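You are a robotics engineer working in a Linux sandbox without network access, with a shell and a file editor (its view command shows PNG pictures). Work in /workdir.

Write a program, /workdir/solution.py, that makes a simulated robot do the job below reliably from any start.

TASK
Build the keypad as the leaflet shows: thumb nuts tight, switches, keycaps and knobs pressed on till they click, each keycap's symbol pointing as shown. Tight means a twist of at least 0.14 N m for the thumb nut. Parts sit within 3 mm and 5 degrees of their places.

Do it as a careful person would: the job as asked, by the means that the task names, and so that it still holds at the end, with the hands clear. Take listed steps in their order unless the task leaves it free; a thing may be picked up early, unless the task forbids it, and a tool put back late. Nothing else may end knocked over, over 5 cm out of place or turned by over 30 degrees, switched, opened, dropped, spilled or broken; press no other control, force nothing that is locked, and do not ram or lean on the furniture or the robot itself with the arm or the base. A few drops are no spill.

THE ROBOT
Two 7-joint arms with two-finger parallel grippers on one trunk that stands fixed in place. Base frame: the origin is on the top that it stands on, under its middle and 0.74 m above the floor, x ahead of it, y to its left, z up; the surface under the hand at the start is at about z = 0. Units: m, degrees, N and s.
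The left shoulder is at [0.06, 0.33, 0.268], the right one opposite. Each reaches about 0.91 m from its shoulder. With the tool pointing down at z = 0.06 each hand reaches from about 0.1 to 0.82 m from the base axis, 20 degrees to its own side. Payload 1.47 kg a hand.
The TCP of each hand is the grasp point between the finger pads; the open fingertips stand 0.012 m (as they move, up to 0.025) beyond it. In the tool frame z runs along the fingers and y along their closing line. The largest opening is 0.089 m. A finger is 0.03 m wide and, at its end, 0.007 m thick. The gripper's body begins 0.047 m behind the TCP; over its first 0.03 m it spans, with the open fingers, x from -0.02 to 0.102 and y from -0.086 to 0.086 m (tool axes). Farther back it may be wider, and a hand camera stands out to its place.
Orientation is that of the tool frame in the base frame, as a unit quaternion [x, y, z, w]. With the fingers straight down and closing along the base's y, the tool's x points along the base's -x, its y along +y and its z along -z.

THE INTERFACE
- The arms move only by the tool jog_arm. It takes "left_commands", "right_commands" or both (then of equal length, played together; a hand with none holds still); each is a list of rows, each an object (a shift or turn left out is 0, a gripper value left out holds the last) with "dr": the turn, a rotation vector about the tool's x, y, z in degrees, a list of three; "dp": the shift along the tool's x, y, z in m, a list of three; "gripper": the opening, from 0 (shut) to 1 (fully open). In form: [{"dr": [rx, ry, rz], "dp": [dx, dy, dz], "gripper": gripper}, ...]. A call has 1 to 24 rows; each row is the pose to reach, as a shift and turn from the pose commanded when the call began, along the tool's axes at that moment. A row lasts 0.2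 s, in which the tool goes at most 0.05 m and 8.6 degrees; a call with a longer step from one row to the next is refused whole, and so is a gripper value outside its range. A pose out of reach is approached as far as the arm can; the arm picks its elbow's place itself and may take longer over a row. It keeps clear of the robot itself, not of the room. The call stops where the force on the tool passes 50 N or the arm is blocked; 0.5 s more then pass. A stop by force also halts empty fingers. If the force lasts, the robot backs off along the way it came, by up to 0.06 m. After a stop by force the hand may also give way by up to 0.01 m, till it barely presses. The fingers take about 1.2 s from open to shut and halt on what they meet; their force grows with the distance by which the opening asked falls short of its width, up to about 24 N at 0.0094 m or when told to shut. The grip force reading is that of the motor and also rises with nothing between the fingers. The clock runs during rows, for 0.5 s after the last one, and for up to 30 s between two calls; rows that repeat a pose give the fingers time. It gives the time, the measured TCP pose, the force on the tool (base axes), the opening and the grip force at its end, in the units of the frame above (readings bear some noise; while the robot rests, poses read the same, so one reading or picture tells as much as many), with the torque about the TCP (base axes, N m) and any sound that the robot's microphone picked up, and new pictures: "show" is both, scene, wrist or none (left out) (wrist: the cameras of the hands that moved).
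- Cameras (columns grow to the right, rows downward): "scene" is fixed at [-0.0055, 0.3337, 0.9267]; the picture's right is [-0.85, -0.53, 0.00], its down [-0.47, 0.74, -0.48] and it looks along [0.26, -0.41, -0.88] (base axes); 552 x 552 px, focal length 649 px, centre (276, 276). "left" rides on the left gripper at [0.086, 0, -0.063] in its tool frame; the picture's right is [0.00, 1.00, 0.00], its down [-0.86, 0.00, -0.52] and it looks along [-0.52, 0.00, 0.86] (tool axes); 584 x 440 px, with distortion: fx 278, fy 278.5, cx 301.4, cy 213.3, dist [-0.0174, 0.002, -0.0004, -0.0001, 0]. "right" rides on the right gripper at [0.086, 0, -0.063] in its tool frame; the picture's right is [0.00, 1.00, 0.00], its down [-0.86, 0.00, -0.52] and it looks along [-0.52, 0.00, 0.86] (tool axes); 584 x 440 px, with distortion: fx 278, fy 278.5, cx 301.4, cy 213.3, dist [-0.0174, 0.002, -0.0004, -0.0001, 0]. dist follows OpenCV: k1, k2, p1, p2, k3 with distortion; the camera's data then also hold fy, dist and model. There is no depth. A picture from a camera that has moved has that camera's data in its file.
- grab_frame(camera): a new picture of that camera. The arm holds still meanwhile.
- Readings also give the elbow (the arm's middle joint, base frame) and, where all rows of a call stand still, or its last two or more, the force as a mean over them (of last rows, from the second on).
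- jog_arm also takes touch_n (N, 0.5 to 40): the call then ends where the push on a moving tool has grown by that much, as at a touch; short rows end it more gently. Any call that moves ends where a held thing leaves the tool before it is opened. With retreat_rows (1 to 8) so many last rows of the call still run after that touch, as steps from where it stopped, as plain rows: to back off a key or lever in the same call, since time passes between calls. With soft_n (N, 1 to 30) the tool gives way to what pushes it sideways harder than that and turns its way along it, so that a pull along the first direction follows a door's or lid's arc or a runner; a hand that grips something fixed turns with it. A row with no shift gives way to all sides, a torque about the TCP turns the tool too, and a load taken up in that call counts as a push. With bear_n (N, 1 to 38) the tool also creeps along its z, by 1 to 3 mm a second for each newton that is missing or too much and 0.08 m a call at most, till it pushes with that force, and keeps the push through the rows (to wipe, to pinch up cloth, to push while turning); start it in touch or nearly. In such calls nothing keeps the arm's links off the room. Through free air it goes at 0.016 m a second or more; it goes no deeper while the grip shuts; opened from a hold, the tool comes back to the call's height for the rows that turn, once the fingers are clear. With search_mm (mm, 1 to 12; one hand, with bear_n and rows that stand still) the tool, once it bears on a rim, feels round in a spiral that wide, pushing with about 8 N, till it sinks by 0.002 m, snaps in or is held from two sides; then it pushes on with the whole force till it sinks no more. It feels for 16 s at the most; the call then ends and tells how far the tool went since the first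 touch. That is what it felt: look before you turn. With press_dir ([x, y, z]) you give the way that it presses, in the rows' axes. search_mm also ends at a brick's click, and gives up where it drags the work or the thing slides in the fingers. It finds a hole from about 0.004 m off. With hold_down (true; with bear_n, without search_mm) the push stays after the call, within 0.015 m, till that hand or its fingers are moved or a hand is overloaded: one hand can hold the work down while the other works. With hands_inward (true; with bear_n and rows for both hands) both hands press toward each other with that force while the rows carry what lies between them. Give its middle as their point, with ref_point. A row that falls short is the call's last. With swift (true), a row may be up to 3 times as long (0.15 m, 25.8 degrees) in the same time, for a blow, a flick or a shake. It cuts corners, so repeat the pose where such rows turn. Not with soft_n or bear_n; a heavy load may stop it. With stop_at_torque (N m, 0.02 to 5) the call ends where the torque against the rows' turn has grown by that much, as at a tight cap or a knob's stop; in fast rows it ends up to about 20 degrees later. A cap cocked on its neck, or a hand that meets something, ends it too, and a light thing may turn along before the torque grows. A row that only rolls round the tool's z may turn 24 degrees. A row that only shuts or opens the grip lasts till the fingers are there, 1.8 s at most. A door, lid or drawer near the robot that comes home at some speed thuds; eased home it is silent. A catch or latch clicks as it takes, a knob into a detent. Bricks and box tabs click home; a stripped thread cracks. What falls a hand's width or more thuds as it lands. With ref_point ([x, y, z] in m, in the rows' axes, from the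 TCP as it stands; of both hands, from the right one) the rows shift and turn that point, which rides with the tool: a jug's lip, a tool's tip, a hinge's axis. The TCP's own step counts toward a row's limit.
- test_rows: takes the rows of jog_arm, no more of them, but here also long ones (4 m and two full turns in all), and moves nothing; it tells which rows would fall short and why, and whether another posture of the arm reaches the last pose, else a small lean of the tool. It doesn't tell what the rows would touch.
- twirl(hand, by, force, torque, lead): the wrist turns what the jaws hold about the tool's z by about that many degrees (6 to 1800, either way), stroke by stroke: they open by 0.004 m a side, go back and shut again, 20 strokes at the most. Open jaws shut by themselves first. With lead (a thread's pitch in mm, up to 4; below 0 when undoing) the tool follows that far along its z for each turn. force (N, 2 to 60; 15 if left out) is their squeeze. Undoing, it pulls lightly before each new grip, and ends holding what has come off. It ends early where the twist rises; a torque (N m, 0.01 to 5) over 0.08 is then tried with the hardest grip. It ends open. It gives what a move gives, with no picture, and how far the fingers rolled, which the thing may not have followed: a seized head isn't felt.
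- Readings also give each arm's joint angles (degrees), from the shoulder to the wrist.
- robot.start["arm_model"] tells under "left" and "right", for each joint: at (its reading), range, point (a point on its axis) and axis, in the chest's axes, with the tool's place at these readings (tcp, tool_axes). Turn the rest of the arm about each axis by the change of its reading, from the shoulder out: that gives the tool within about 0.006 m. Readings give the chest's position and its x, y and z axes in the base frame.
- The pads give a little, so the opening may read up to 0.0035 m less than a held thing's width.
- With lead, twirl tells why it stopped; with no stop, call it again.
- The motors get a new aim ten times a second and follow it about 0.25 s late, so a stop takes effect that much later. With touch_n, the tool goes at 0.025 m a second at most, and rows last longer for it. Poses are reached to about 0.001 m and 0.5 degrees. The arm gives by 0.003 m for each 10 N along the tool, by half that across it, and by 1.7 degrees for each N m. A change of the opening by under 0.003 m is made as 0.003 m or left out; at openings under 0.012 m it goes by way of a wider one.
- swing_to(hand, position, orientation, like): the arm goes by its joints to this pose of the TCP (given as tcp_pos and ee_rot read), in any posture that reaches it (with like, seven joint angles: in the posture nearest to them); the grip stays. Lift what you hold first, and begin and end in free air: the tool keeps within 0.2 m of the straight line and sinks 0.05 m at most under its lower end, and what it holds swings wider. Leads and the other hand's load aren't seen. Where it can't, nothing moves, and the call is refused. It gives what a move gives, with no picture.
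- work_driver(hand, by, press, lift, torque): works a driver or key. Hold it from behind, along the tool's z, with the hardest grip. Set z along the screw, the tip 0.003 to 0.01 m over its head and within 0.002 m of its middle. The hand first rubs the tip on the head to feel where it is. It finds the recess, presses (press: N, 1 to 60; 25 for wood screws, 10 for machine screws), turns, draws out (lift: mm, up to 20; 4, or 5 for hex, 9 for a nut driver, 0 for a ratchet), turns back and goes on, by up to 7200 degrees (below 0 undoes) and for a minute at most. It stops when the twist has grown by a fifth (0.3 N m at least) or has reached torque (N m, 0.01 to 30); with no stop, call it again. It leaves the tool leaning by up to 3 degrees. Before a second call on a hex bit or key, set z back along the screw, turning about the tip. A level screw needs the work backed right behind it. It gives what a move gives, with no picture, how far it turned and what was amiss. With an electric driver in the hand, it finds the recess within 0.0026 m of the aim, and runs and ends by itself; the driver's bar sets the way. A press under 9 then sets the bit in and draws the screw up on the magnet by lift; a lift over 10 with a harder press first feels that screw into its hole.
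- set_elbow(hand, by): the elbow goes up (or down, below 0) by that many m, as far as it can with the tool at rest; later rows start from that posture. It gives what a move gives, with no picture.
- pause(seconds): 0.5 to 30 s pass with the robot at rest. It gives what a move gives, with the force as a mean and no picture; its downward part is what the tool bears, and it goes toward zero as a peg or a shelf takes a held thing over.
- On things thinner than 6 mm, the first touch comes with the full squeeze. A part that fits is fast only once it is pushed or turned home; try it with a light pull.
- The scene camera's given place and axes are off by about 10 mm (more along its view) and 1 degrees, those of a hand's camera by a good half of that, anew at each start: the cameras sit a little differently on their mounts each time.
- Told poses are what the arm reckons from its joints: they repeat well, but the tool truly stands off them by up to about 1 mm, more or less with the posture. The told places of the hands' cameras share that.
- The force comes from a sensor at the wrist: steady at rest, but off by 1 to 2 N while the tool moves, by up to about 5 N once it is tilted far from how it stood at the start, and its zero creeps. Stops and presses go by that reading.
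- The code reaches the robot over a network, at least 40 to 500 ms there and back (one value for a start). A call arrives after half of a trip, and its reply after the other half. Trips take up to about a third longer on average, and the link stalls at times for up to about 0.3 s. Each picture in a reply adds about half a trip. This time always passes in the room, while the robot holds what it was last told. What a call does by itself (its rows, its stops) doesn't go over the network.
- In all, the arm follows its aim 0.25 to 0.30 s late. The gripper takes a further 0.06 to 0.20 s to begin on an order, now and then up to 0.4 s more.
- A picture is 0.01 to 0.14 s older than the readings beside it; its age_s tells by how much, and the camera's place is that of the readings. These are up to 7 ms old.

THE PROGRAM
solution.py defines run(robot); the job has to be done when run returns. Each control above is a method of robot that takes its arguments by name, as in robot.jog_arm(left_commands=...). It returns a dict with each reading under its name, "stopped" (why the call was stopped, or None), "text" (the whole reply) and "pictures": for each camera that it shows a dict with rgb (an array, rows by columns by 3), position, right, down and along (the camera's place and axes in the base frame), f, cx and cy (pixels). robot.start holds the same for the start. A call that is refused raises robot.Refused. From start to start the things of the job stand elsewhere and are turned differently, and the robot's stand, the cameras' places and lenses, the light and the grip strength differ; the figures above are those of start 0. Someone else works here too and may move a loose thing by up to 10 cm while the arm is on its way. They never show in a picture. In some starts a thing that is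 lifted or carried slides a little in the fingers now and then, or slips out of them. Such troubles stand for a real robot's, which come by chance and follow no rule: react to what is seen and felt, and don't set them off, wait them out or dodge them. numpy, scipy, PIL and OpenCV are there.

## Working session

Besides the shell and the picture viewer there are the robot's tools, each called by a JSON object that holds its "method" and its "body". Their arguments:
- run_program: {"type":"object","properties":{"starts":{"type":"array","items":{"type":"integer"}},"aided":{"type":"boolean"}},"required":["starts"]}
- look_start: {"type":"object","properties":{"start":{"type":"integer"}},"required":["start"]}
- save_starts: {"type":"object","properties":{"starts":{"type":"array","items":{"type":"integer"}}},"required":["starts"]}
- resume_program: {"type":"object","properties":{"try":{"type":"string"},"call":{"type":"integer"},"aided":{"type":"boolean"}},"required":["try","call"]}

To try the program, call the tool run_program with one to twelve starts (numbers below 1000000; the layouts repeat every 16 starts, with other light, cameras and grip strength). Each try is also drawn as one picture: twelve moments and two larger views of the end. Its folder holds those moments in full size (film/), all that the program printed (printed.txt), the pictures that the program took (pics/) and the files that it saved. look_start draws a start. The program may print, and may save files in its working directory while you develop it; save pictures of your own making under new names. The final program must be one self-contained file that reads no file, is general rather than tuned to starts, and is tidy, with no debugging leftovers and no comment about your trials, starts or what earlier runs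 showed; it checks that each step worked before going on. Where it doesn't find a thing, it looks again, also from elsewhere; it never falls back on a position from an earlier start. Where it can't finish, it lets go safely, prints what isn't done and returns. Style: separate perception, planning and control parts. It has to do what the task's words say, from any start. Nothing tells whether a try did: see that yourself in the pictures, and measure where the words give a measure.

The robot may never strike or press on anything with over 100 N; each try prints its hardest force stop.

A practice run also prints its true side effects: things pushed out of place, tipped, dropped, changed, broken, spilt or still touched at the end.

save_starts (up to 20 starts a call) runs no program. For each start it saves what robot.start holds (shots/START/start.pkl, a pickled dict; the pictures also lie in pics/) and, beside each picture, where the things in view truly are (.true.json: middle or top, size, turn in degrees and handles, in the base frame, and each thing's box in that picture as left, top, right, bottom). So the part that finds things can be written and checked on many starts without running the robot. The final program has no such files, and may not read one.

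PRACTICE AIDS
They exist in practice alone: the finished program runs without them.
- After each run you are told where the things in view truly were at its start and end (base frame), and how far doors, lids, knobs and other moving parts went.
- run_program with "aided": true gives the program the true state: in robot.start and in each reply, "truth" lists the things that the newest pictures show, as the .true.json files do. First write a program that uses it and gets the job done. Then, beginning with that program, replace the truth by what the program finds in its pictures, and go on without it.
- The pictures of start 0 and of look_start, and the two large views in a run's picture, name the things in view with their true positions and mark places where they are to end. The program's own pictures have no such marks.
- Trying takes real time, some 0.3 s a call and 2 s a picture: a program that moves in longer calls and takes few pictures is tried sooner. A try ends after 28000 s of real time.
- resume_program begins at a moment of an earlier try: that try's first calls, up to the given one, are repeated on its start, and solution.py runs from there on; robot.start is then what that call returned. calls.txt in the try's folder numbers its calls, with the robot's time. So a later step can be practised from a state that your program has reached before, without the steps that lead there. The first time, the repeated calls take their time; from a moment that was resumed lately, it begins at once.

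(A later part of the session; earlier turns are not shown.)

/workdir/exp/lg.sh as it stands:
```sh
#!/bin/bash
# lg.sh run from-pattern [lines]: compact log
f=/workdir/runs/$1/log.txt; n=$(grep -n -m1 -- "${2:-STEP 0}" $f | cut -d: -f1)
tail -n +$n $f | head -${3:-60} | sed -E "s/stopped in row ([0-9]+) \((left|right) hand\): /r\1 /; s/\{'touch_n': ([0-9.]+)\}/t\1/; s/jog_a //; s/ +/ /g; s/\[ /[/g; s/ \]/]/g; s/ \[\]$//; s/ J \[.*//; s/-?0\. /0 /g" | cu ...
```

View /workdir/v/a.png

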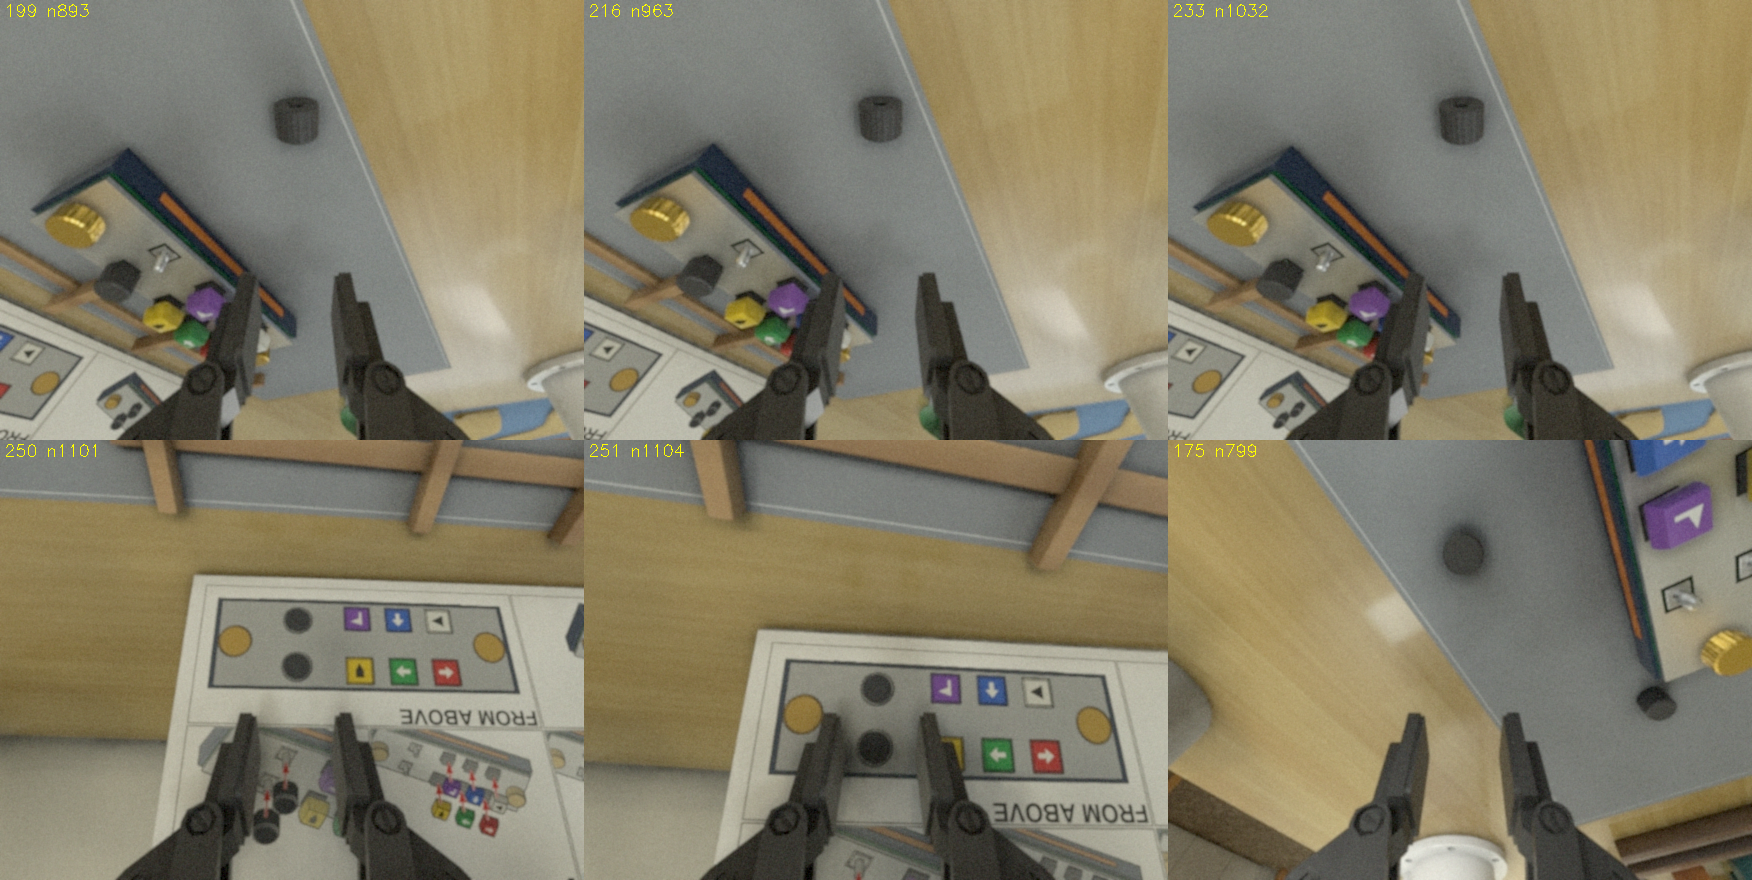

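```bash
cd /workdir && for r in runs/027_start*; do echo "== $r"; grep -h "SETBACK\|leant\|blocked\|50 N\|passed" $r/log.txt | cut -c1-220; done; cat runs/027_start10/printed.txt
```

```text
== runs/027_start1
[564 1021s v115] SETBACK the green isn't where it was
[675 1166s v143] SETBACK the white isn't where it was
[808 1339s v177] SETBACK the knob slipped out of the fingers
[895 1479s v199] SETBACK the arm was stopped on a short move
[965 1598s v216] SETBACK the arm was stopped on a short move
[1034 1714s v233] SETBACK the arm was stopped on a short move
[1104 1829s v251] SETBACK the knob isn't where it was
== runs/027_start10
[197 241s v50] SETBACK the nut slipped out of the fingers
[276 384s v71] SETBACK the keypad isn't where it was
[511 911s v117] SETBACK the switch isn't where it was
[735 1170s v165]    jog_a r {'touch_n': 2} z 33.0 F [0.8, 1.1, 1.4] w 17.0 part [ 16.02 -81.98   2.72   0.13   0.42 175.87] ['stops so far: 1, the hardest at 50 N', 'stopped in row 8 (right hand): the force on the tool p
[736 1172s v165]    jog_a r {} z 33.1 F [0.3, 0.0, -0.3] w 28.8  ['stops so far: 1, the hardest at 50 N']
[737 1173s v165]    jog_a r {} z 87.7 F [0.5, 0.2, -0.4] w 28.8  ['stops so far: 1, the hardest at 50 N']
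[740 1176s v165]    jog_a r {} z 82.5 F [1.0, 0.3, -0.5] w 28.8  ['stops so far: 1, the hardest at 50 N']
[741 1178s v165]    jog_a r {} z 82.2 F [0.5, -0.2, -0.1] w 31.9  ['stops so far: 1, the hardest at 50 N']
[743 1179s v166]    jog_a r {} z 82.3 F [0.5, -0.4, -0.3] w 31.9  ['stops so far: 1, the hardest at 50 N']
[744 1180s v166]    jog_a r {} z 47.1 F [0.3, -0.3, -0.2] w 31.9  ['stops so far: 1, the hardest at 50 N']
[746 1182s v167]    jog_a r {'touch_n': 4} z 27.3 F [0.3, -0.2, 0.0] w 31.9  ['stops so far: 1, the hardest at 50 N']
[747 1184s v167]    jog_a r {} z 27.2 F [0.3, -0.2, -0.1] w 17.7  ['stops so far: 1, the hardest at 50 N']
[749 1185s v168]    jog_a r {} z 81.8 F [0.5, -0.3, -0.4] w 17.7 part [ 16.66 -83.63  54.87  -0.09  -0.08 177.86] ['stops so far: 1, the hardest at 50 N']
[751 1190s v168]    jog_a r {} z 78.8 F [0.1, -0.2, 0.1] w 17.7 part [-23.64  18.14  51.87  -0.08  -0.08  -0.03] ['stops so far: 1, the hardest at 50 N']
[752 1191s v168]    jog_a r {} z 71.5 F [0.4, -0.6, 0.0] w 17.7 part [-23.37  18.12  44.57  -0.09  -0.24   0.13] ['stops so far: 1, the hardest at 50 N']
[754 1193s v169]    jog_a r {'touch_n': 3} z 62.3 F [0.2, 0.2, 0.5] w 17.7 part [-24.3   18.3   34.89  -0.08  -0.08   0.07] ['stops so far: 1, the hardest at 50 N', 'stopped in row 5 (right hand): touch']
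[755 1196s v169]    jog_a r {'bear_n': 22} z 60.6 F [-6.9, -7.0, 21.8] w 17.7 part [-24.18  18.05  33.19  -0.17  -0.16  -0.01] ['heard: snap', 'stops so far: 1, the hardest at 50 N']
[756 1197s v169]    jog_a r {} z 60.5 F [0.4, 0.0, 0.1] w 24.8  ['stops so far: 1, the hardest at 50 N']
[757 1198s v169]    jog_a r {} z 82.3 F [0.5, 0.0, 0.2] w 24.8  ['stops so far: 1, the hardest at 50 N']
[761 1205s v170]    jog_a r {} z 81.9 F [0.3, -0.4, 0.0] w 24.8  ['stops so far: 1, the hardest at 50 N']
[762 1206s v170]    jog_a r {} z 82.3 F [0.8, -0.3, 0.1] w 24.8  ['stops so far: 1, the hardest at 50 N']
[763 1207s v170]    jog_a r {} z 82.1 F [0.4, -0.1, 0.0] w 31.6  ['stops so far: 1, the hardest at 50 N']
[765 1208s v171]    jog_a r {} z 82.2 F [0.4, -0.1, -0.3] w 31.6  ['stops so far: 1, the hardest at 50 N']
[766 1209s v171]    jog_a r {} z 46.6 F [0.2, 0.1, -0.3] w 31.6  ['stops so far: 1, the hardest at 50 N']
[767 1209s v172] SETBACK the yellow isn't where it was
[768 1210s v172]    jog_a r {} z 86.8 F [0.3, -0.4, -0.4] w 31.6  ['stops so far: 1, the hardest at 50 N']
[770 1212s v172]    jog_a r {} z 239.8 F [0.7, -0.1, 0.1] w 31.6  ['stops so far: 1, the hardest at 50 N']
[771 1214s v172]    jog_a r {} z 239.7 F [0.2, 0.1, 0.0] w 88.7  ['stops so far: 1, the hardest at 50 N']
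[774 1217s v173]    jog_a r {} z 240.2 F [0.0, -0.2, -0.2] w 88.7  ['stops so far: 1, the hardest at 50 N']
[777 1219s v174]    jog_a r {} z 239.6 F [0.3, -0.5, -0.3] w 88.7  ['stops so far: 1, the hardest at 50 N']
[780 1222s v175]    jog_a r {} z 239.8 F [0.4, -0.2, -0.4] w 88.7  ['stops so far: 1, the hardest at 50 N']
[783 1226s v176]    jog_a r {} z 259.8 F [0.1, 0.2, -0.2] w 88.7  ['stops so far: 1, the hardest at 50 N']
[786 1227s v177]    jog_a r {} z 259.8 F [0.1, -0.4, 0.1] w 88.7  ['stops so far: 1, the hardest at 50 N']
[789 1230s v178]    jog_a r {} z 239.3 F [0.3, -0.1, -0.1] w 88.7  ['stops so far: 1, the hardest at 50 N']
[792 1233s v179]    jog_a r {} z 239.8 F [0.3, 0.1, 0.0] w 88.7  ['stops so far: 1, the hardest at 50 N']
[796 1238s v180]    jog_a r {} z 299.5 F [0.2, -0.3, -0.2] w 88.7  ['stops so far: 1, the hardest at 50 N']
[798 1240s v180]    jog_a l {} z 240.7 F [-0.4, -0.3, 0.7] w 20.5  ['stops so far: 1, the hardest at 50 N']
[799 1242s v180]    jog_a l {} z 240.8 F [-0.6, -0.4, 0.8] w 88.7  ['stops so far: 1, the hardest at 50 N']
[802 1245s v181]    jog_a l {} z 240.5 F [-0.5, -0.1, 0.6] w 88.7  ['stops so far: 1, the hardest at 50 N']
[805 1248s v182]    jog_a l {} z 240.9 F [-0.4, -0.4, 0.9] w 88.7  ['stops so far: 1, the hardest at 50 N']
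[808 1251s v183]    jog_a l {} z 240.8 F [-0.4, -0.6, 1.0] w 88.7  ['stops so far: 1, the hardest at 50 N']
[811 1255s v184]    jog_a l {} z 260.4 F [-0.5, -0.5, 0.9] w 88.7  ['stops so far: 1, the hardest at 50 N']
[814 1257s v185]    jog_a l {} z 260.2 F [-0.2, -0.5, 1.1] w 88.7  ['stops so far: 1, the hardest at 50 N']
[817 1259s v186]    jog_a l {} z 240.8 F [-0.5, -0.3, 1.0] w 88.7  ['stops so far: 1, the hardest at 50 N']
[820 1262s v187]    jog_a l {} z 240.9 F [-0.6, -0.4, 1.1] w 88.7  ['stops so far: 1, the hardest at 50 N']
[824 1279s v188]    jog_a l {} z 300.0 F [-0.5, -0.4, 1.1] w 88.7  ['stops so far: 1, the hardest at 50 N']
[827 1282s v188]    jog_a r {} z 82.2 F [0.0, -0.4, 0.1] w 88.7  ['stops so far: 1, the hardest at 50 N']
[828 1283s v188]    jog_a r {} z 82.2 F [0.4, -0.2, 0.1] w 31.6  ['stops so far: 1, the hardest at 50 N']
[830 1285s v189]    jog_a r {} z 82.2 F [0.2, -0.3, -0.3] w 31.6  ['stops so far: 1, the hardest at 50 N']
[831 1286s v189]    jog_a r {} z 47.2 F [0.4, -0.4, 0.4] w 31.6  ['stops so far: 1, the hardest at 50 N']
[833 1288s v190]    jog_a r {'touch_n': 4} z 27.3 F [0.3, 0.1, 0.1] w 31.6  ['stops so far: 1, the hardest at 50 N']
[834 1289s v190]    jog_a r {} z 27.4 F [0.3, 0.0, 0.0] w 17.7  ['stops so far: 1, the hardest at 50 N']
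[836 1291s v191]    jog_a r {} z 82.7 F [0.5, 0.0, 0.0] w 17.7 part [222.93  47.18  56.08   0.06   0.09  25.33] ['stops so far: 1, the hardest at 50 N']
[838 1293s v191]    jog_a r {} z 78.4 F [0.5, -0.2, 0.0] w 17.7 part [ 3.19 18.22 51.78 -0.01 -0.16  0.29] ['stops so far: 1, the hardest at 50 N']
[839 1294s v191]    jog_a r {} z 71.4 F [0.3, -0.2, 0.1] w 17.7 part [ 4.19 18.15 44.78 -0.01 -0.16 -0.12] ['stops so far: 1, the hardest at 50 N']
[841 1296s v192]    jog_a r {'touch_n': 3} z 62.3 F [0.4, -0.5, 0.5] w 17.7 part [ 3.46 18.07 34.98 -0.08 -0.08 -0.17] ['stops so far: 1, the hardest at 50 N', 'stopped in row 5 (right hand): touch']
[842 1299s v192]    jog_a r {'bear_n': 22} z 60.7 F [-7.1, -7.6, 22.5] w 17.7 part [ 3.77 18.48 33.38 -0.25 -0.23 -0.25] ['heard: snap', 'stops so far: 1, the hardest at 50 N']
[843 1301s v192]    jog_a r {} z 60.7 F [0.3, -0.2, 0.1] w 24.8  ['stops so far: 1, the hardest at 50 N']
[844 1301s v192]    jog_a r {} z 83.8 F [0.7, -0.1, -0.1] w 24.8  ['stops so far: 1, the hardest at 50 N']
[848 1308s v193]    jog_a r {} z 84.7 F [0.4, -0.1, 0.1] w 24.8  ['stops so far: 1, the hardest at 50 N']
[849 1311s v193]    jog_a r {} z 85.6 F [0.5, -0.1, 0.0] w 24.8  ['stops so far: 1, the hardest at 50 N']
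[850 1312s v193]    jog_a r {} z 85.5 F [0.6, -0.1, -0.1] w 31.6  ['stops so far: 1, the hardest at 50 N']
[852 1313s v194]    jog_a r {} z 85.6 F [0.6, 0.1, 0.0] w 31.6  ['stops so far: 1, the hardest at 50 N']
[853 1314s v194]    jog_a r {} z 50.1 F [0.6, 0.0, 0.1] w 31.6  ['stops so far: 1, the hardest at 50 N']
[855 1316s v195]    jog_a r {'touch_n': 4} z 30.9 F [0.5, -0.1, 0.3] w 31.6  ['stops so far: 1, the hardest at 50 N']
[856 1318s v195]    jog_a r {} z 30.9 F [0.9, -0.2, 0.5] w 17.7  ['stops so far: 1, the hardest at 50 N']
[858 1319s v196]    jog_a r {} z 85.4 F [0.9, -0.3, -0.3] w 17.7 part [ 276.98 -116.98   54.73    0.09   -0.08  106.65] ['stops so far: 1, the hardest at 50 N']
[860 1323s v196]    jog_a r {} z 60.7 F [0.6, -0.3, 0.2] w 17.7 part [176.71 -10.14  30.04  -0.21   0.25 131.07] ['stops so far: 1, the hardest at 50 N']
[861 1324s v196]    jog_a r {} z 50.5 F [0.6, 0.1, 0.2] w 17.7 part [177.44  -9.79  19.84  -0.21   0.25 131.07] ['stops so far: 1, the hardest at 50 N']
[862 1326s v196]    jog_a r {'touch_n': 2} z 31.1 F [0.3, 0.1, 0.9] w 17.7 part [177.24  -9.77   0.44  -0.21   0.25 131.07] ['stops so far: 1, the hardest at 50 N', 'stopped in row 8 (right hand): touch']
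[863 1327s v196]    jog_a r {} z 31.0 F [0.5, -0.1, 0.1] w 29.5  ['stops so far: 1, the hardest at 50 N']
[864 1328s v196]    jog_a r {} z 85.7 F [0.5, 0.0, -0.2] w 29.5  ['stops so far: 1, the hardest at 50 N']
[867 1334s v196]    jog_a r {} z 83.0 F [0.5, 0.0, 0.1] w 29.5  ['stops so far: 1, the hardest at 50 N']
[868 1337s v196]    jog_a r {} z 81.5 F [0.3, -0.3, -0.3] w 29.5  ['stops so far: 1, the hardest at 50 N']
[869 1339s v196]    jog_a r {} z 81.8 F [0.3, -0.2, 0.0] w 32.9  ['stops so far: 1, the hardest at 50 N']
[871 1340s v197]    jog_a r {} z 82.5 F [0.3, -0.4, 0.1] w 32.9  ['stops so far: 1, the hardest at 50 N']
[872 1342s v197]    jog_a r {} z 47.1 F [0.4, 0.1, 0.2] w 32.9  ['stops so far: 1, the hardest at 50 N']
[874 1344s v198]    jog_a r {'touch_n': 4} z 27.4 F [0.3, 0.0, 0.2] w 32.9  ['stops so far: 1, the hardest at 50 N']
[875 1345s v198]    jog_a r {} z 27.4 F [0.4, 0.1, 0.3] w 17.7  ['stops so far: 1, the hardest at 50 N']
[877 1346s v199]    jog_a r {} z 83.2 F [0.7, -0.2, 0.2] w 17.7 part [177.42  -9.56  56.06  -0.04   0.11 132.08] ['stops so far: 1, the hardest at 50 N']
[879 1351s v199]    jog_a r {} z 79.0 F [0.7, -0.3, 0.1] w 17.7 part [-52.96 -17.83  51.86  -0.08  -0.08   0.  ] ['stops so far: 1, the hardest at 50 N']
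[880 1352s v199]    jog_a r {} z 71.7 F [0.5, 0.0, 0.2] w 17.7 part [-52.14 -17.66  44.56  -0.25  -0.07   0.16] ['stops so far: 1, the hardest at 50 N']
[882 1354s v200]    jog_a r {'touch_n': 3} z 62.4 F [0.7, -0.4, 0.7] w 17.7 part [-52.21 -18.11  34.71  -0.03  -0.07  -0.28] ['stops so far: 1, the hardest at 50 N', 'stopped in row 5 (right hand): touch']
[883 1356s v200]    jog_a r {'bear_n': 22} z 60.9 F [-6.7, -7.9, 21.0] w 17.7 part [-52.15 -18.01  33.21  -0.03  -0.39  -0.19] ['heard: snap', 'stops so far: 1, the hardest at 50 N']
[884 1358s v200]    jog_a r {} z 60.8 F [0.5, 0.0, 0.0] w 24.8  ['stops so far: 1, the hardest at 50 N']
[885 1359s v200]    jog_a r {} z 83.8 F [0.4, -0.2, 0.1] w 24.8  ['stops so far: 1, the hardest at 50 N']
[889 1363s v201]    jog_a r {} z 83.0 F [0.5, -0.1, -0.1] w 24.8  ['stops so far: 1, the hardest at 50 N']
[890 1364s v201]    jog_a r {} z 83.0 F [0.4, -0.2, 0.0] w 31.6  ['stops so far: 1, the hardest at 50 N']
[892 1365s v202]    jog_a r {} z 82.8 F [0.4, 0.1, 0.1] w 31.6  ['stops so far: 1, the hardest at 50 N']
[893 1366s v202]    jog_a r {} z 47.4 F [0.4, -0.3, 0.2] w 31.6  ['stops so far: 1, the hardest at 50 N']
[895 1368s v203]    jog_a r {'touch_n': 4} z 26.9 F [0.7, 0.1, 0.2] w 31.6  ['stops so far: 1, the hardest at 50 N']
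[896 1369s v203]    jog_a r {} z 27.4 F [0.7, 0.0, -0.1] w 17.7  ['stops so far: 1, the hardest at 50 N']
[898 1371s v204]    jog_a r {} z 82.6 F [0.7, 0.1, 0.2] w 17.7 part [ -73.41 -186.17   55.24   -0.14   -0.08 -119.94] ['stops so far: 1, the hardest at 50 N']
[900 1375s v204]    jog_a r {} z 78.7 F [0.4, 0.0, 0.1] w 17.7 part [-23.84 -17.28  51.34   0.01   0.32  -0.09] ['stops so far: 1, the hardest at 50 N']
[901 1376s v204]    jog_a r {} z 72.2 F [0.3, 0.0, 0.2] w 17.7 part [-23.82 -18.3   44.84   0.17   0.32  -0.17] ['stops so far: 1, the hardest at 50 N']
[903 1378s v205]    jog_a r {'touch_n': 3} z 62.0 F [0.3, -0.1, 1.3] w 17.7 part [-24.32 -17.77  34.99   0.17   0.32  -0.14] ['stops so far: 1, the hardest at 50 N', 'stopped in row 5 (right hand): touch']
[904 1380s v205]    jog_a r {'bear_n': 22} z 60.8 F [-6.3, -7.4, 22.6] w 17.7 part [-24.11 -17.99  33.79  -0.08   0.08  -0.22] ['heard: snap', 'stops so far: 1, the hardest at 50 N']
[905 1382s v205]    jog_a r {} z 60.6 F [0.5, 0.1, 0.3] w 24.8  ['stops so far: 1, the hardest at 50 N']
[906 1383s v205]    jog_a r {} z 82.8 F [0.4, -0.2, 0.0] w 24.8  ['stops so far: 1, the hardest at 50 N']
[910 1387s v206]    jog_a r {} z 82.7 F [0.6, 0.2, 0.3] w 24.8  ['stops so far: 1, the hardest at 50 N']
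[911 1388s v206]    jog_a r {} z 82.4 F [0.6, 0.0, 0.1] w 31.6  ['stops so far: 1, the hardest at 50 N']
[913 1389s v207]    jog_a r {} z 82.1 F [0.4, -0.3, 0.2] w 31.6  ['stops so far: 1, the hardest at 50 N']
[914 1390s v207]    jog_a r {} z 47.0 F [0.5, -0.1, -0.2] w 31.6  ['stops so far: 1, the hardest at 50 N']
[916 1392s v208]    jog_a r {'touch_n': 4} z 26.9 F [0.4, 0.1, 0.3] w 31.6  ['stops so far: 1, the hardest at 50 N']
[917 1394s v208]    jog_a r {} z 27.2 F [0.7, 0.1, 0.2] w 17.7  ['stops so far: 1, the hardest at 50 N']
[919 1395s v209]    jog_a r {} z 82.7 F [1.1, 0.0, 0.5] w 17.7 part [ 95.92  61.41  55.88  -0.13   0.1  -68.99] ['stops so far: 1, the hardest at 50 N']
[921 1398s v209]    jog_a r {} z 78.9 F [0.5, -0.3, 0.0] w 17.7 part [  3.96 -17.76  52.08   0.24  -0.09   0.24] ['stops so far: 1, the hardest at 50 N']
[922 1398s v209]    jog_a r {} z 71.2 F [0.4, -0.3, 0.3] w 17.7 part [  4.03 -18.24  44.38   0.08  -0.08   0.07] ['stops so far: 1, the hardest at 50 N']
[924 1401s v210]    jog_a r {'touch_n': 3} z 61.8 F [0.5, -0.1, 0.0] w 17.7 part [  4.26 -17.57  34.69   0.08  -0.08   0.08] ['stops so far: 1, the hardest at 50 N', 'stopped in row 5 (right hand): touch']
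[925 1404s v210]    jog_a r {'bear_n': 22} z 60.5 F [-6.1, -6.0, 20.3] w 17.7 part [  4.39 -17.72  33.39  -0.01  -0.16   0.08] ['heard: snap', 'stops so far: 1, the hardest at 50 N']
[926 1406s v210]    jog_a r {} z 60.5 F [0.6, 0.0, 0.3] w 24.8  ['stops so far: 1, the hardest at 50 N']
[927 1406s v210]    jog_a r {} z 82.7 F [0.6, 0.1, 0.1] w 24.8  ['stops so far: 1, the hardest at 50 N']
[931 1410s v211]    jog_a r {} z 84.0 F [0.6, 0.0, 0.0] w 24.8  ['stops so far: 1, the hardest at 50 N']
[932 1411s v211]    jog_a r {} z 84.7 F [0.5, -0.2, 0.0] w 33.5  ['stops so far: 1, the hardest at 50 N']
[934 1412s v212]    jog_a r {} z 84.7 F [0.5, 0.2, 0.4] w 33.5  ['stops so far: 1, the hardest at 50 N']
[935 1413s v212]    jog_a r {} z 49.8 F [0.6, 0.0, 0.3] w 33.5  ['stops so far: 1, the hardest at 50 N']
[937 1416s v213]    jog_a r {'touch_n': 4} z 29.7 F [0.4, 0.1, 0.4] w 33.5  ['stops so far: 1, the hardest at 50 N']
[938 1417s v213]    jog_a r {} z 29.6 F [0.7, 0.3, 0.4] w 19.5  ['stops so far: 1, the hardest at 50 N']
[940 1418s v214]    jog_a r {} z 84.9 F [0.5, 0.1, 0.1] w 19.2 part [ -14.33 -157.03   55.54   -0.09    0.06   85.99] ['stops so far: 1, the hardest at 50 N']
[942 1420s v214]    jog_a r {} z 81.6 F [0.6, 0.6, 0.5] w 19.2 part [44.78 16.38 52.24 -0.08 -0.08 59.88] ['stops so far: 1, the hardest at 50 N']
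[943 1421s v214]    jog_a r {} z 75.6 F [0.7, 0.0, 0.3] w 19.2 part [43.71 15.27 46.24 -0.25 -0.07 59.96] ['stops so far: 1, the hardest at 50 N']
[945 1423s v215]    jog_a r {'touch_n': 3} z 66.6 F [1.2, -0.4, 0.4] w 19.2 part [43.81 16.1  37.27 -0.08 -0.08 59.99] ['stops so far: 1, the hardest at 50 N', 'stopped in row 5 (right hand): touch']
[946 1426s v215]    jog_a r {'bear_n': 22} z 57.7 F [-7.1, -5.9, 22.0] w 19.2 part [43.77 16.17 28.37 -0.32  0.01 59.99] ['heard: snap', 'stops so far: 1, the hardest at 50 N']
[947 1427s v215]    jog_a r {} z 57.6 F [0.5, 0.0, 0.3] w 26.4  ['stops so far: 1, the hardest at 50 N']
[948 1428s v215]    jog_a r {} z 80.2 F [0.7, 0.0, 0.1] w 26.4  ['stops so far: 1, the hardest at 50 N']
[956 1433s v216]    jog_a r {} z 86.3 F [0.7, 0.1, 0.2] w 26.4  ['stops so far: 1, the hardest at 50 N']
[957 1434s v216]    jog_a r {} z 86.2 F [0.7, 0.2, 0.4] w 33.5  ['stops so far: 1, the hardest at 50 N']
[959 1436s v217]    jog_a r {} z 86.4 F [0.7, 0.0, 0.4] w 33.5  ['stops so far: 1, the hardest at 50 N']
[960 1437s v217]    jog_a r {} z 51.2 F [0.6, 0.3, 0.7] w 33.5  ['stops so far: 1, the hardest at 50 N']
[962 1439s v218]    jog_a r {'touch_n': 4} z 30.9 F [0.6, -0.1, 0.6] w 33.5  ['stops so far: 1, the hardest at 50 N']
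[963 1441s v218]    jog_a r {} z 30.9 F [0.4, 0.1, 0.5] w 19.2  ['stops so far: 1, the hardest at 50 N']
[965 1442s v219]    jog_a r {} z 86.4 F [0.8, 0.1, 0.4] w 19.2 part [  78.6  -280.79   55.93   -0.2     0.12   86.27] ['stops so far: 1, the hardest at 50 N']
[967 1448s v219]    jog_a r {} z 61.5 F [0.1, -0.2, 0.9] w 19.2 part [ -47.37 -113.37   31.      0.17    0.18   86.29] ['stops so far: 1, the hardest at 50 N']
[968 1449s v219]    jog_a r {} z 51.3 F [0.6, -0.2, 0.5] w 19.2 part [ -47.41 -114.32   20.81    0.08    0.13   86.27] ['stops so far: 1, the hardest at 50 N']
[969 1451s v219]    jog_a r {'touch_n': 2} z 30.9 F [0.5, -0.3, 1.4] w 19.2 part [ -47.39 -114.02    0.41    0.08    0.13   86.27] ['stops so far: 1, the hardest at 50 N', 'stopped in row 9 (right hand): touch']
[970 1452s v219]    jog_a r {} z 30.8 F [0.6, -0.1, 0.5] w 31.6  ['stops so far: 1, the hardest at 50 N']
[971 1454s v219]    jog_a r {} z 85.6 F [0.7, -0.1, 0.4] w 31.6  ['stops so far: 1, the hardest at 50 N']
[974 1457s v219]    jog_a r {} z 83.6 F [0.0, -0.4, 0.9] w 31.6  ['stops so far: 1, the hardest at 50 N']
[975 1458s v219]    jog_a r {} z 83.4 F [0.6, 0.0, 0.5] w 34.7  ['stops so far: 1, the hardest at 50 N']
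[977 1460s v220]    jog_a r {} z 83.6 F [0.5, 0.3, 0.5] w 34.7  ['stops so far: 1, the hardest at 50 N']
[978 1460s v220]    jog_a r {} z 48.8 F [0.3, 0.0, 0.5] w 34.7  ['stops so far: 1, the hardest at 50 N']
[980 1463s v221]    jog_a r {'touch_n': 4} z 28.5 F [0.3, 0.1, 0.6] w 34.7  ['stops so far: 1, the hardest at 50 N']
[981 1464s v221]    jog_a r {} z 28.5 F [0.5, 0.0, 0.7] w 19.5  ['stops so far: 1, the hardest at 50 N']
[983 1465s v222]    jog_a r {} z 83.5 F [0.7, -0.1, 0.4] w 19.5 part [ -47.73 -114.19   55.38   -0.13    0.09   86.34] ['stops so far: 1, the hardest at 50 N']
[985 1467s v222]    jog_a r {} z 79.5 F [0.4, 0.0, 0.2] w 19.5 part [ 44.09 -16.14  51.38  -0.22   0.24  59.86] ['stops so far: 1, the hardest at 50 N']
[986 1468s v222]    jog_a r {} z 74.5 F [0.5, 0.2, 0.4] w 19.5 part [ 43.67 -15.98  46.38   0.23  -0.12  60.09] ['stops so far: 1, the hardest at 50 N']
[988 1470s v223]    jog_a r {'touch_n': 3} z 64.9 F [0.4, -0.1, 0.6] w 19.5 part [ 44.01 -15.79  36.38   0.23  -0.01  59.99] ['stops so far: 1, the hardest at 50 N', 'stopped in row 6 (right hand): touch']
[989 1473s v223]    jog_a r {'bear_n': 22} z 56.2 F [-4.7, -6.9, 20.9] w 19.2 part [ 44.09 -15.49  27.68   0.22  -0.12  59.88] ['heard: snap', 'stops so far: 1, the hardest at 50 N']
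[990 1474s v223]    jog_a r {} z 56.2 F [0.5, -0.1, 0.6] w 26.4  ['stops so far: 1, the hardest at 50 N']
[991 1475s v223]    jog_a r {} z 79.2 F [0.5, -0.2, 0.5] w 26.4  ['stops so far: 1, the hardest at 50 N']
[993 1477s v224]    jog_a r {} z 119.5 F [1.0, -0.1, 0.4] w 26.4  ['stops so far: 1, the hardest at 50 N']
[996 1481s v224]    jog_a r {} z 299.9 F [0.5, 0.1, 0.6] w 26.4  ['stops so far: 1, the hardest at 50 N']
== runs/027_start2
[95 167s v19] SETBACK the weight doesn't find its way in
[336 670s v74] SETBACK the arm was stopped on a short move
[399 776s v91] SETBACK the arm was stopped on a short move
[461 879s v108] SETBACK the arm was stopped on a short move
[523 999s v125] SETBACK the arm was stopped on a short move
Trying again, as the nut slipped out of the fingers.
Trying again, as the keypad isn't where it was.
Trying again, as the switch isn't where it was.
Trying again, as the yellow isn't where it was.
The keypad is built.
```

```bash
cd /workdir && exp/lg.sh 027_start10 "STEP 13" 140 | grep -v "short\|swing\|t4 z\|track True" | cut -c1-190
```

```text
[638 1056s v148] STEP 13 click_on ('switch', 4, -18) call 638
[639 1056s v148] CHOOSE switch [103.65 198.2 0.01 72.27] left move cost 5.5 head 72 wrist 144 tilt 24 open 30 spin 0 span 0.160
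[643 1061s v149] closer switch True sup 0.63 d [0.09 0.22 -0.01 0 0 -1.46] z -0.0 col 0.56 true d[0.53 -0.35 0.5] yaw 161.0 tilt 0
[646 1063s v150] closer switch True sup 0.62 d [0.02 0.03 0.04 0 0 -0.18] z 0.0 col 0.36 true d[0.55 -0.38 0.46] yaw 161.0 tilt 0
[649 1067s v151] inhand switch rest sup 0.61 d(tool) [-0.7 0.27 0.31] [-0.64 0 -1.43] true d[0.33 -1.11 0.46] yaw 161.0 tilt 0
[654 1076s v151] l t2 z 31.0 F [-0.3, -0.4, 1.6] w 15.5 part [-237.45 -101.51 0.16 0.1 -0.13 101.3] ['r9 touch']
[656 1078s v151] SET DOWN switch [180.17 109.76 0 0 0 15.] 
[660 1082s v151] CHOOSE switch [180.17 109.76 0 15.] left fit cost 0.3 head 105 wrist 166 tilt 0 open 28 spin 90 span 0.175
[664 1086s v152] closer switch True sup 0.72 d [-0.75 0.42 0 0 0 0.17] z -0.0 col 0.75 true d[-0.33 0.03 0.5] yaw 105.0 tilt 0
[667 1088s v153] closer switch True sup 0.70 d [0.07 0.03 0.01 0 0 0.36] z 0.0 col 0.65 true d[-0.39 -0.02 0.49] yaw 105.0 tilt 0
[670 1092s v154] inhand switch rest sup 0.60 d(tool) [-0.31 0 0.] [0 0 0.12] true d[-0.02 -0.24 0.49] yaw 105.0 tilt 0
[675 1096s v155] inhand switch air sup 0.78 d(tool) [0 0 -0.03] [-0.01 0.14 -0.05] true d[-0.38 -0.99 -0.13] yaw 93.0 tilt 0
[676 1098s v155] l t3 z 57.2 F [-0.5, 0.3, 0.9] w 13.6 part [4.05 -17.67 24.86 -0.16 0.01 89.86] ['r6 touch']
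[677 1099s v155] l t7 z 57.2 F [-0.5, 0.1, 1.0] w 13.6 part [4.06 -17.57 24.86 -0.16 0.01 89.86] ['r2 touch']
[679 1102s v155] l t3 z 58.5 F [-0.4, 0.1, 1.4] w 13.6 part [5.34 -17.95 26.16 -0.16 0.01 89.86] ['r4 touch']
[680 1103s v155] l t7 z 58.4 F [-0.2, 0.0, 1.1] w 13.6 part [4.85 -17.72 26.06 -0.16 0.01 89.86] ['r3 touch']
[682 1106s v155] l t3 z 56.9 F [-0.4, -0.6, 0.6] w 13.6 part [3.13 -17.91 24.56 -0.16 0.01 89.86] ['r5 touch']
[683 1106s v155] l t7 z 54.8 F [-0.9, 1.0, 5.3] w 13.6 part [3.64 -17.85 22.46 0 0 89.86]
[684 1109s v155] l {'bear_n': 22} z 53.7 F [-5.2, 8.9, 22.2] w 13.6 part [3.72 -18.06 21.36 0 0 89.86] ['heard: snap']
[687 1112s v156] inspect switch [-0.16 -0.14 0.13 0 0 -1.31] sup 0.68 col 0.64 true d[0.25 -0.45 -0.46] yaw 94.0 tilt 0
[687 1112s v156] STEP 14 click_on ('red', -52, 18) call 687
[691 1118s v156] CHOOSE red [432.86 -402.16 0 -56.72] right fit cost 0.5 head 123 wrist 134 tilt 0 open 32 spin 0 span 0.304
[695 1123s v157] closer red True sup 0.79 d [0.95 0.2 0.01 0 0 91.12] z 0.0 col 0.79 true d[-0.55 -1.15 0.8] yaw 35.0 tilt 0 turns [0.79 0.63 0.65 0.65]
[696 1123s v157] CHOOSE red [433.55 -402.85 0 34.4] right fit cost 0.3 head -146 wrist 225 tilt 0 open 32 spin 0 span 0.305
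[700 1128s v158] closer red True sup 0.65 d [-0.81 0.28 0 0 0 1.13] z 0.0 col 0.76 true d[0.28 -0.93 0.8] yaw 35.0 tilt 0 turns [0.65 0.59 0.62 0.6]
[703 1130s v159] closer red True sup 0.67 d [-0.07 -0.19 0.03 0 0 0.51] z 0.0 col 0.78 true d[0.23 -0.73 0.77] yaw 35.0 tilt 0 turns [0.67 0.53 0.56 0.54]
[706 1133s v160] inhand red rest sup 0.54 d(tool) [-0.17 -0.05 0.] [0 0 -0.45] true d[0.28 -0.3 0.77] yaw 36.0 tilt 0
[711 1140s v161] inhand red air sup 0.64 d(tool) [0 0 0.11] [-0.27 2.28 1.69] true d[0.15 -0.62 0.58] yaw -87.0 tilt 1
[712 1142s v161] r t3 z 61.8 F [1.1, -0.1, -0.3] w 17.7 part [-51.84 18.2 34.56 0.03 -0.1 0.08] ['r5 touch']
[713 1145s v161] r {'bear_n': 22} z 60.1 F [-4.9, -4.9, 21.6] w 17.7 part [-51.79 18.36 32.85 -0.05 -0.18 0.08] ['heard: snap']
[716 1147s v162] inspect red [-0.01 0.02 0.12 0 0 1.23] sup 0.70 col 0.72 true d[-0.29 -0.23 0.44] yaw -84.0 tilt 0
[716 1147s v162] STEP 15 click_on ('green', -24, 18) call 716
[720 1152s v162] CHOOSE green [145.64 -194.65 0.01 130.15] right move cost 5.5 head -140 wrist 163 tilt 24 open 32 spin 0 span 0.192
[724 1157s v163] closer green True sup 0.71 d [0.03 0.23 -0.01 0 0 -1.17] z -0.0 col 0.76 true d[-0.44 -0.23 0.8] yaw 129.0 tilt 0 turns [0.71 0.55 0.58 0.56]
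[727 1159s v164] closer green True sup 0.74 d [0.03 -0.01 -0.03 0 0 -0.32] z -0.0 col 0.85 true d[-0.43 -0.26 0.83] yaw 129.0 tilt 0 turns [0.74 0.6 0.63 0.61]
[730 1163s v165] inhand green rest sup 0.66 d(tool) [-0.74 -0.01 0.33] [-0.85 0.01 -1.9] true d[1.05 0.45 0.83] yaw 129.0 tilt 0
[735 1170s v165] r t2 z 33.0 F [0.8, 1.1, 1.4] w 17.0 part [16.02 -81.98 2.72 0.13 0.42 175.87] ['stops so far: 1, the hardest at 50 N', 'r8 the force on the tool passed its limit at 50 N (t
[736 1172s v165] r {} z 33.1 F [0.3, 0.0, -0.3] w 28.8 ['stops so far: 1, the hardest at 50 N']
[737 1173s v165] r {} z 87.7 F [0.5, 0.2, -0.4] w 28.8 ['stops so far: 1, the hardest at 50 N']
[737 1173s v165] SET DOWN green [216.17 -142.5 0 0 0 89.79] 
[738 1173s v165] CHOOSE green [216.17 -142.5 0 89.79] right fit cost 0.3 head -90 wrist 220 tilt 0 open 32 spin 0 span 0.168
[740 1176s v165] r {} z 82.5 F [1.0, 0.3, -0.5] w 28.8 ['stops so far: 1, the hardest at 50 N']
[741 1178s v165] r {} z 82.2 F [0.5, -0.2, -0.1] w 31.9 ['stops so far: 1, the hardest at 50 N']
[742 1178s v166] closer green True sup 0.80 d [-0.86 1.18 0.01 0 0 1.52] z 0.0 col 0.79 true d[0.02 0.36 0.79] yaw 92.0 tilt 0 turns [0.8 0.64 0.67 0.64]
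[743 1179s v166] r {} z 82.3 F [0.5, -0.4, -0.3] w 31.9 ['stops so far: 1, the hardest at 50 N']
[744 1180s v166] r {} z 47.1 F [0.3, -0.3, -0.2] w 31.9 ['stops so far: 1, the hardest at 50 N']
[745 1180s v167] closer green True sup 0.71 d [-0.01 -0.07 0.02 0 0 0.45] z 0.0 col 0.81 true d[-0.05 0.37 0.78] yaw 92.0 tilt 0 turns [0.71 0.58 0.61 0.59]
[747 1184s v167] r {} z 27.2 F [0.3, -0.2, -0.1] w 17.7 ['stops so far: 1, the hardest at 50 N']
[748 1184s v168] inhand green rest sup 0.64 d(tool) [-0.37 -0.15 0.] [0 0 -0.06] true d[0.53 0.82 0.78] yaw 92.0 tilt 0
[749 1185s v168] r {} z 81.8 F [0.5, -0.3, -0.4] w 17.7 part [16.66 -83.63 54.87 -0.09 -0.08 177.86] ['stops so far: 1, the hardest at 50 N']
[751 1190s v168] r {} z 78.8 F [0.1, -0.2, 0.1] w 17.7 part [-23.64 18.14 51.87 -0.08 -0.08 -0.03] ['stops so far: 1, the hardest at 50 N']
[752 1191s v168] r {} z 71.5 F [0.4, -0.6, 0.0] w 17.7 part [-23.37 18.12 44.57 -0.09 -0.24 0.13] ['stops so far: 1, the hardest at 50 N']
[753 1191s v169] inhand green air sup 0.69 d(tool) [0 0 0.17] [0.31 1.54 1.23] true d[-0.45 -1.2 0.65] yaw -86.0 tilt 0
[754 1193s v169] r t3 z 62.3 F [0.2, 0.2, 0.5] w 17.7 part [-24.3 18.3 34.89 -0.08 -0.08 0.07] ['stops so far: 1, the hardest at 50 N', 'r5 touch']
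[755 1196s v169] r {'bear_n': 22} z 60.6 F [-6.9, -7.0, 21.8] w 17.7 part [-24.18 18.05 33.19 -0.17 -0.16 -0.01] ['heard: snap', 'stops so far: 1, the hardest at 50 N']
[756 1197s v169] r {} z 60.5 F [0.4, 0.0, 0.1] w 24.8 ['stops so far: 1, the hardest at 50 N']
[757 1198s v169] r {} z 82.3 F [0.5, 0.0, 0.2] w 24.8 ['stops so far: 1, the hardest at 50 N']
[758 1198s v170] inspect green [-0.16 0.01 0.22 0 0 -0.03] sup 0.68 col 0.67 true d[-0.31 -0.48 -0.08] yaw -86.0 tilt 0
[758 1198s v170] STEP 16 click_on ('yellow', 4, 18) call 758
[759 1198s v170] CHOOSE yellow [358.28 -340.06 0 -62.25] right fit cost 0.1 head -62 wrist 300 tilt 0 open 32 spin 0 span 0.223
[761 1205s v170] r {} z 81.9 F [0.3, -0.4, 0.0] w 24.8 ['stops so far: 1, the hardest at 50 N']
[762 1206s v170] r {} z 82.3 F [0.8, -0.3, 0.1] w 24.8 ['stops so far: 1, the hardest at 50 N']
[763 1207s v170] r {} z 82.1 F [0.4, -0.1, 0.0] w 31.6 ['stops so far: 1, the hardest at 50 N']
[764 1207s v171] closer yellow True sup 0.71 d [0.06 -0.14 0.01 0 0 1.04] z 0.0 col 0.90 true d[-0.19 0.18 0.79] yaw -61.0 tilt 0 turns [0.71 0.53 0.54 0.53]
[765 1208s v171] r {} z 82.2 F [0.4, -0.1, -0.3] w 31.6 ['stops so far: 1, the hardest at 50 N']
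[766 1209s v171] r {} z 46.6 F [0.2, 0.1, -0.3] w 31.6 ['stops so far: 1, the hardest at 50 N']
[767 1209s v172] closer yellow False sup 0.55 d [0 0 0 0 0 0.] z 0.0 col 0.83 true d[-0.19 0.18 0.79] yaw -61.0 tilt 0 turns [0.55 0.45 0.46 0.45]
[767 1209s v172] SETBACK the yellow isn't where it was
[768 1210s v172] r {} z 86.8 F [0.3, -0.4, -0.4] w 31.6 ['stops so far: 1, the hardest at 50 N']
[770 1212s v172] r {} z 239.8 F [0.7, -0.1, 0.1] w 31.6 ['stops so far: 1, the hardest at 50 N']
[771 1214s v172] r {} z 239.7 F [0.2, 0.1, 0.0] w 88.7 ['stops so far: 1, the hardest at 50 N']
[774 1217s v173] r {} z 240.2 F [0.0, -0.2, -0.2] w 88.7 ['stops so far: 1, the hardest at 50 N']
[777 1219s v174] r {} z 239.6 F [0.3, -0.5, -0.3] w 88.7 ['stops so far: 1, the hardest at 50 N']
[780 1222s v175] r {} z 239.8 F [0.4, -0.2, -0.4] w 88.7 ['stops so far: 1, the hardest at 50 N']
[783 1226s v176] r {} z 259.8 F [0.1, 0.2, -0.2] w 88.7 ['stops so far: 1, the hardest at 50 N']
[786 1227s v177] r {} z 259.8 F [0.1, -0.4, 0.1] w 88.7 ['stops so far: 1, the hardest at 50 N']
[789 1230s v178] r {} z 239.3 F [0.3, -0.1, -0.1] w 88.7 ['stops so far: 1, the hardest at 50 N']
[792 1233s v179] r {} z 239.8 F [0.3, 0.1, 0.0] w 88.7 ['stops so far: 1, the hardest at 50 N']
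[796 1238s v180] r {} z 299.5 F [0.2, -0.3, -0.2] w 88.7 ['stops so far: 1, the hardest at 50 N']
[798 1240s v180] l {} z 240.7 F [-0.4, -0.3, 0.7] w 20.5 ['stops so far: 1, the hardest at 50 N']
[799 1242s v180] l {} z 240.8 F [-0.6, -0.4, 0.8] w 88.7 ['stops so far: 1, the hardest at 50 N']
[802 1245s v181] l {} z 240.5 F [-0.5, -0.1, 0.6] w 88.7 ['stops so far: 1, the hardest at 50 N']
[805 1248s v182] l {} z 240.9 F [-0.4, -0.4, 0.9] w 88.7 ['stops so far: 1, the hardest at 50 N']
[808 1251s v183] l {} z 240.8 F [-0.4, -0.6, 1.0] w 88.7 ['stops so far: 1, the hardest at 50 N']
[811 1255s v184] l {} z 260.4 F [-0.5, -0.5, 0.9] w 88.7 ['stops so far: 1, the hardest at 50 N']
[814 1257s v185] l {} z 260.2 F [-0.2, -0.5, 1.1] w 88.7 ['stops so far: 1, the hardest at 50 N']
[817 1259s v186] l {} z 240.8 F [-0.5, -0.3, 1.0] w 88.7 ['stops so far: 1, the hardest at 50 N']
[820 1262s v187] l {} z 240.9 F [-0.6, -0.4, 1.1] w 88.7 ['stops so far: 1, the hardest at 50 N']
[821 1262s v188] inspect yellow none
[821 1262s v188] SURVEY 6 cpu 14 views 16 case [296.8 -120.79 -0.78 -86.16] missing {} odd
[824 1279s v188] l {} z 300.0 F [-0.5, -0.4, 1.1] w 88.7 ['stops so far: 1, the hardest at 50 N']
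[825 1279s v188] CHOOSE yellow [358.61 -340.06 0 -60.9] right fit cost 0.5 head -61 wrist 301 tilt 0 open 32 spin 0 span 0.223
[827 1282s v188] r {} z 82.2 F [0.0, -0.4, 0.1] w 88.7 ['stops so far: 1, the hardest at 50 N']
[828 1283s v188] r {} z 82.2 F [0.4, -0.2, 0.1] w 31.6 ['stops so far: 1, the hardest at 50 N']
[829 1283s v189] closer yellow True sup 0.63 d [-0.02 0.41 0.01 0 0 0.51] z 0.0 col 0.89 true d[-0.96 -0.15 0.79] yaw -61.0 tilt 0 turns [0.63 0.54 0.55 0.54]
[830 1285s v189] r {} z 82.2 F [0.2, -0.3, -0.3] w 31.6 ['stops so far: 1, the hardest at 50 N']
[831 1286s v189] r {} z 47.2 F [0.4, -0.4, 0.4] w 31.6 ['stops so far: 1, the hardest at 50 N']
[832 1286s v190] closer yellow True sup 0.67 d [-0.03 -1. -0.01 0 0 -0.13] z -0.0 col 0.76 true d[-0.08 0.31 0.8] yaw -61.0 tilt 0 turns [0.67 0.5 0.51 0.5]
[834 1289s v190] r {} z 27.4 F [0.3, 0.0, 0.0] w 17.7 ['stops so far: 1, the hardest at 50 N']
[835 1289s v191] inhand yellow rest sup 0.67 d(tool) [-0.96 0.24 -0.] [0 0 -0.54] true d[-0.79 0.99 0.8] yaw -61.0 tilt 0
[836 1291s v191] r {} z 82.7 F [0.5, 0.0, 0.0] w 17.7 part [222.93 47.18 56.08 0.06 0.09 25.33] ['stops so far: 1, the hardest at 50 N']
[838 1293s v191] r {} z 78.4 F [0.5, -0.2, 0.0] w 17.7 part [3.19 18.22 51.78 -0.01 -0.16 0.29] ['stops so far: 1, the hardest at 50 N']
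[839 1294s v191] r {} z 71.4 F [0.3, -0.2, 0.1] w 17.7 part [4.19 18.15 44.78 -0.01 -0.16 -0.12] ['stops so far: 1, the hardest at 50 N']
[840 1294s v192] inhand yellow air sup 0.82 d(tool) [0 0 0.34] [-1.14 2.11 -0.47] true d[-0.4 0.89 1.14] yaw -87.0 tilt 0
[841 1296s v192] r t3 z 62.3 F [0.4, -0.5, 0.5] w 17.7 part [3.46 18.07 34.98 -0.08 -0.08 -0.17] ['stops so far: 1, the hardest at 50 N', 'r5 touch']
[842 1299s v192] r {'bear_n': 22} z 60.7 F [-7.1, -7.6, 22.5] w 17.7 part [3.77 18.48 33.38 -0.25 -0.23 -0.25] ['heard: snap', 'stops so far: 1, the hardest at 50 N']
[843 1301s v192] r {} z 60.7 F [0.3, -0.2, 0.1] w 24.8 ['stops so far: 1, the hardest at 50 N']
[844 1301s v192] r {} z 83.8 F [0.7, -0.1, -0.1] w 24.8 ['stops so far: 1, the hardest at 50 N']
[845 1301s v193] inspect yellow [-0.24 0.06 0.21 0 0 -0.92] sup 0.74 col 0.88 true d[-0.25 0.27 0.29] yaw -86.0 tilt 0
[845 1301s v193] STEP 17 click_on ('white', -52, -18) call 845
[846 1301s v193] CHOOSE white [199.51 -406.1 -0.01 18.74] right move cost 5.5 head 19 wrist 47 tilt 24 open 32 spin 0 span 0.171
[848 1308s v193] r {} z 84.7 F [0.4, -0.1, 0.1] w 24.8 ['stops so far: 1, the hardest at 50 N']
[849 1311s v193] r {} z 85.6 F [0.5, -0.1, 0.0] w 24.8 ['stops so far: 1, the hardest at 50 N']
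[850 1312s v193] r {} z 85.5 F [0.6, -0.1, -0.1] w 31.6 ['stops so far: 1, the hardest at 50 N']
[851 1312s v194] closer white True sup 0.59 d [-0.41 1.14 0.01 0 0 2.25] z 0.0 col 0.85 true d[0.24 -0.85 0.8] yaw 21.0 tilt 0 turns [0.59 0.57 0.54 0.56]
[852 1313s v194] r {} z 85.6 F [0.6, 0.1, 0.0] w 31.6 ['stops so far: 1, the hardest at 50 N']
[853 1314s v194] r {} z 50.1 F [0.6, 0.0, 0.1] w 31.6 ['stops so far: 1, the hardest at 50 N']
[854 1314s v195] closer white True sup 0.57 d [0.18 0.06 0.03 0 0 -0.52] z 0.0 col 0.80 true d[0.09 -0.97 0.77] yaw 21.0 tilt 0 turns [0.57 0.53 0.51 0.53]
[856 1318s v195] r {} z 30.9 F [0.9, -0.2, 0.5] w 17.7 ['stops so far: 1, the hardest at 50 N']
[857 1318s v196] inhand white rest sup 0.65 d(tool) [0.1 -0.39 0.05] [0 0 0.01] true d[0.14 0.19 0.77] yaw 22.0 tilt 0
[858 1319s v196] r {} z 85.4 F [0.9, -0.3, -0.3] w 17.7 part [276.98 -116.98 54.73 0.09 -0.08 106.65] ['stops so far: 1, the hardest at 50 N']
[860 1323s v196] r {} z 60.7 F [0.6, -0.3, 0.2] w 17.7 part [176.71 -10.14 30.04 -0.21 0.25 131.07] ['stops so far: 1, the hardest at 50 N']
```

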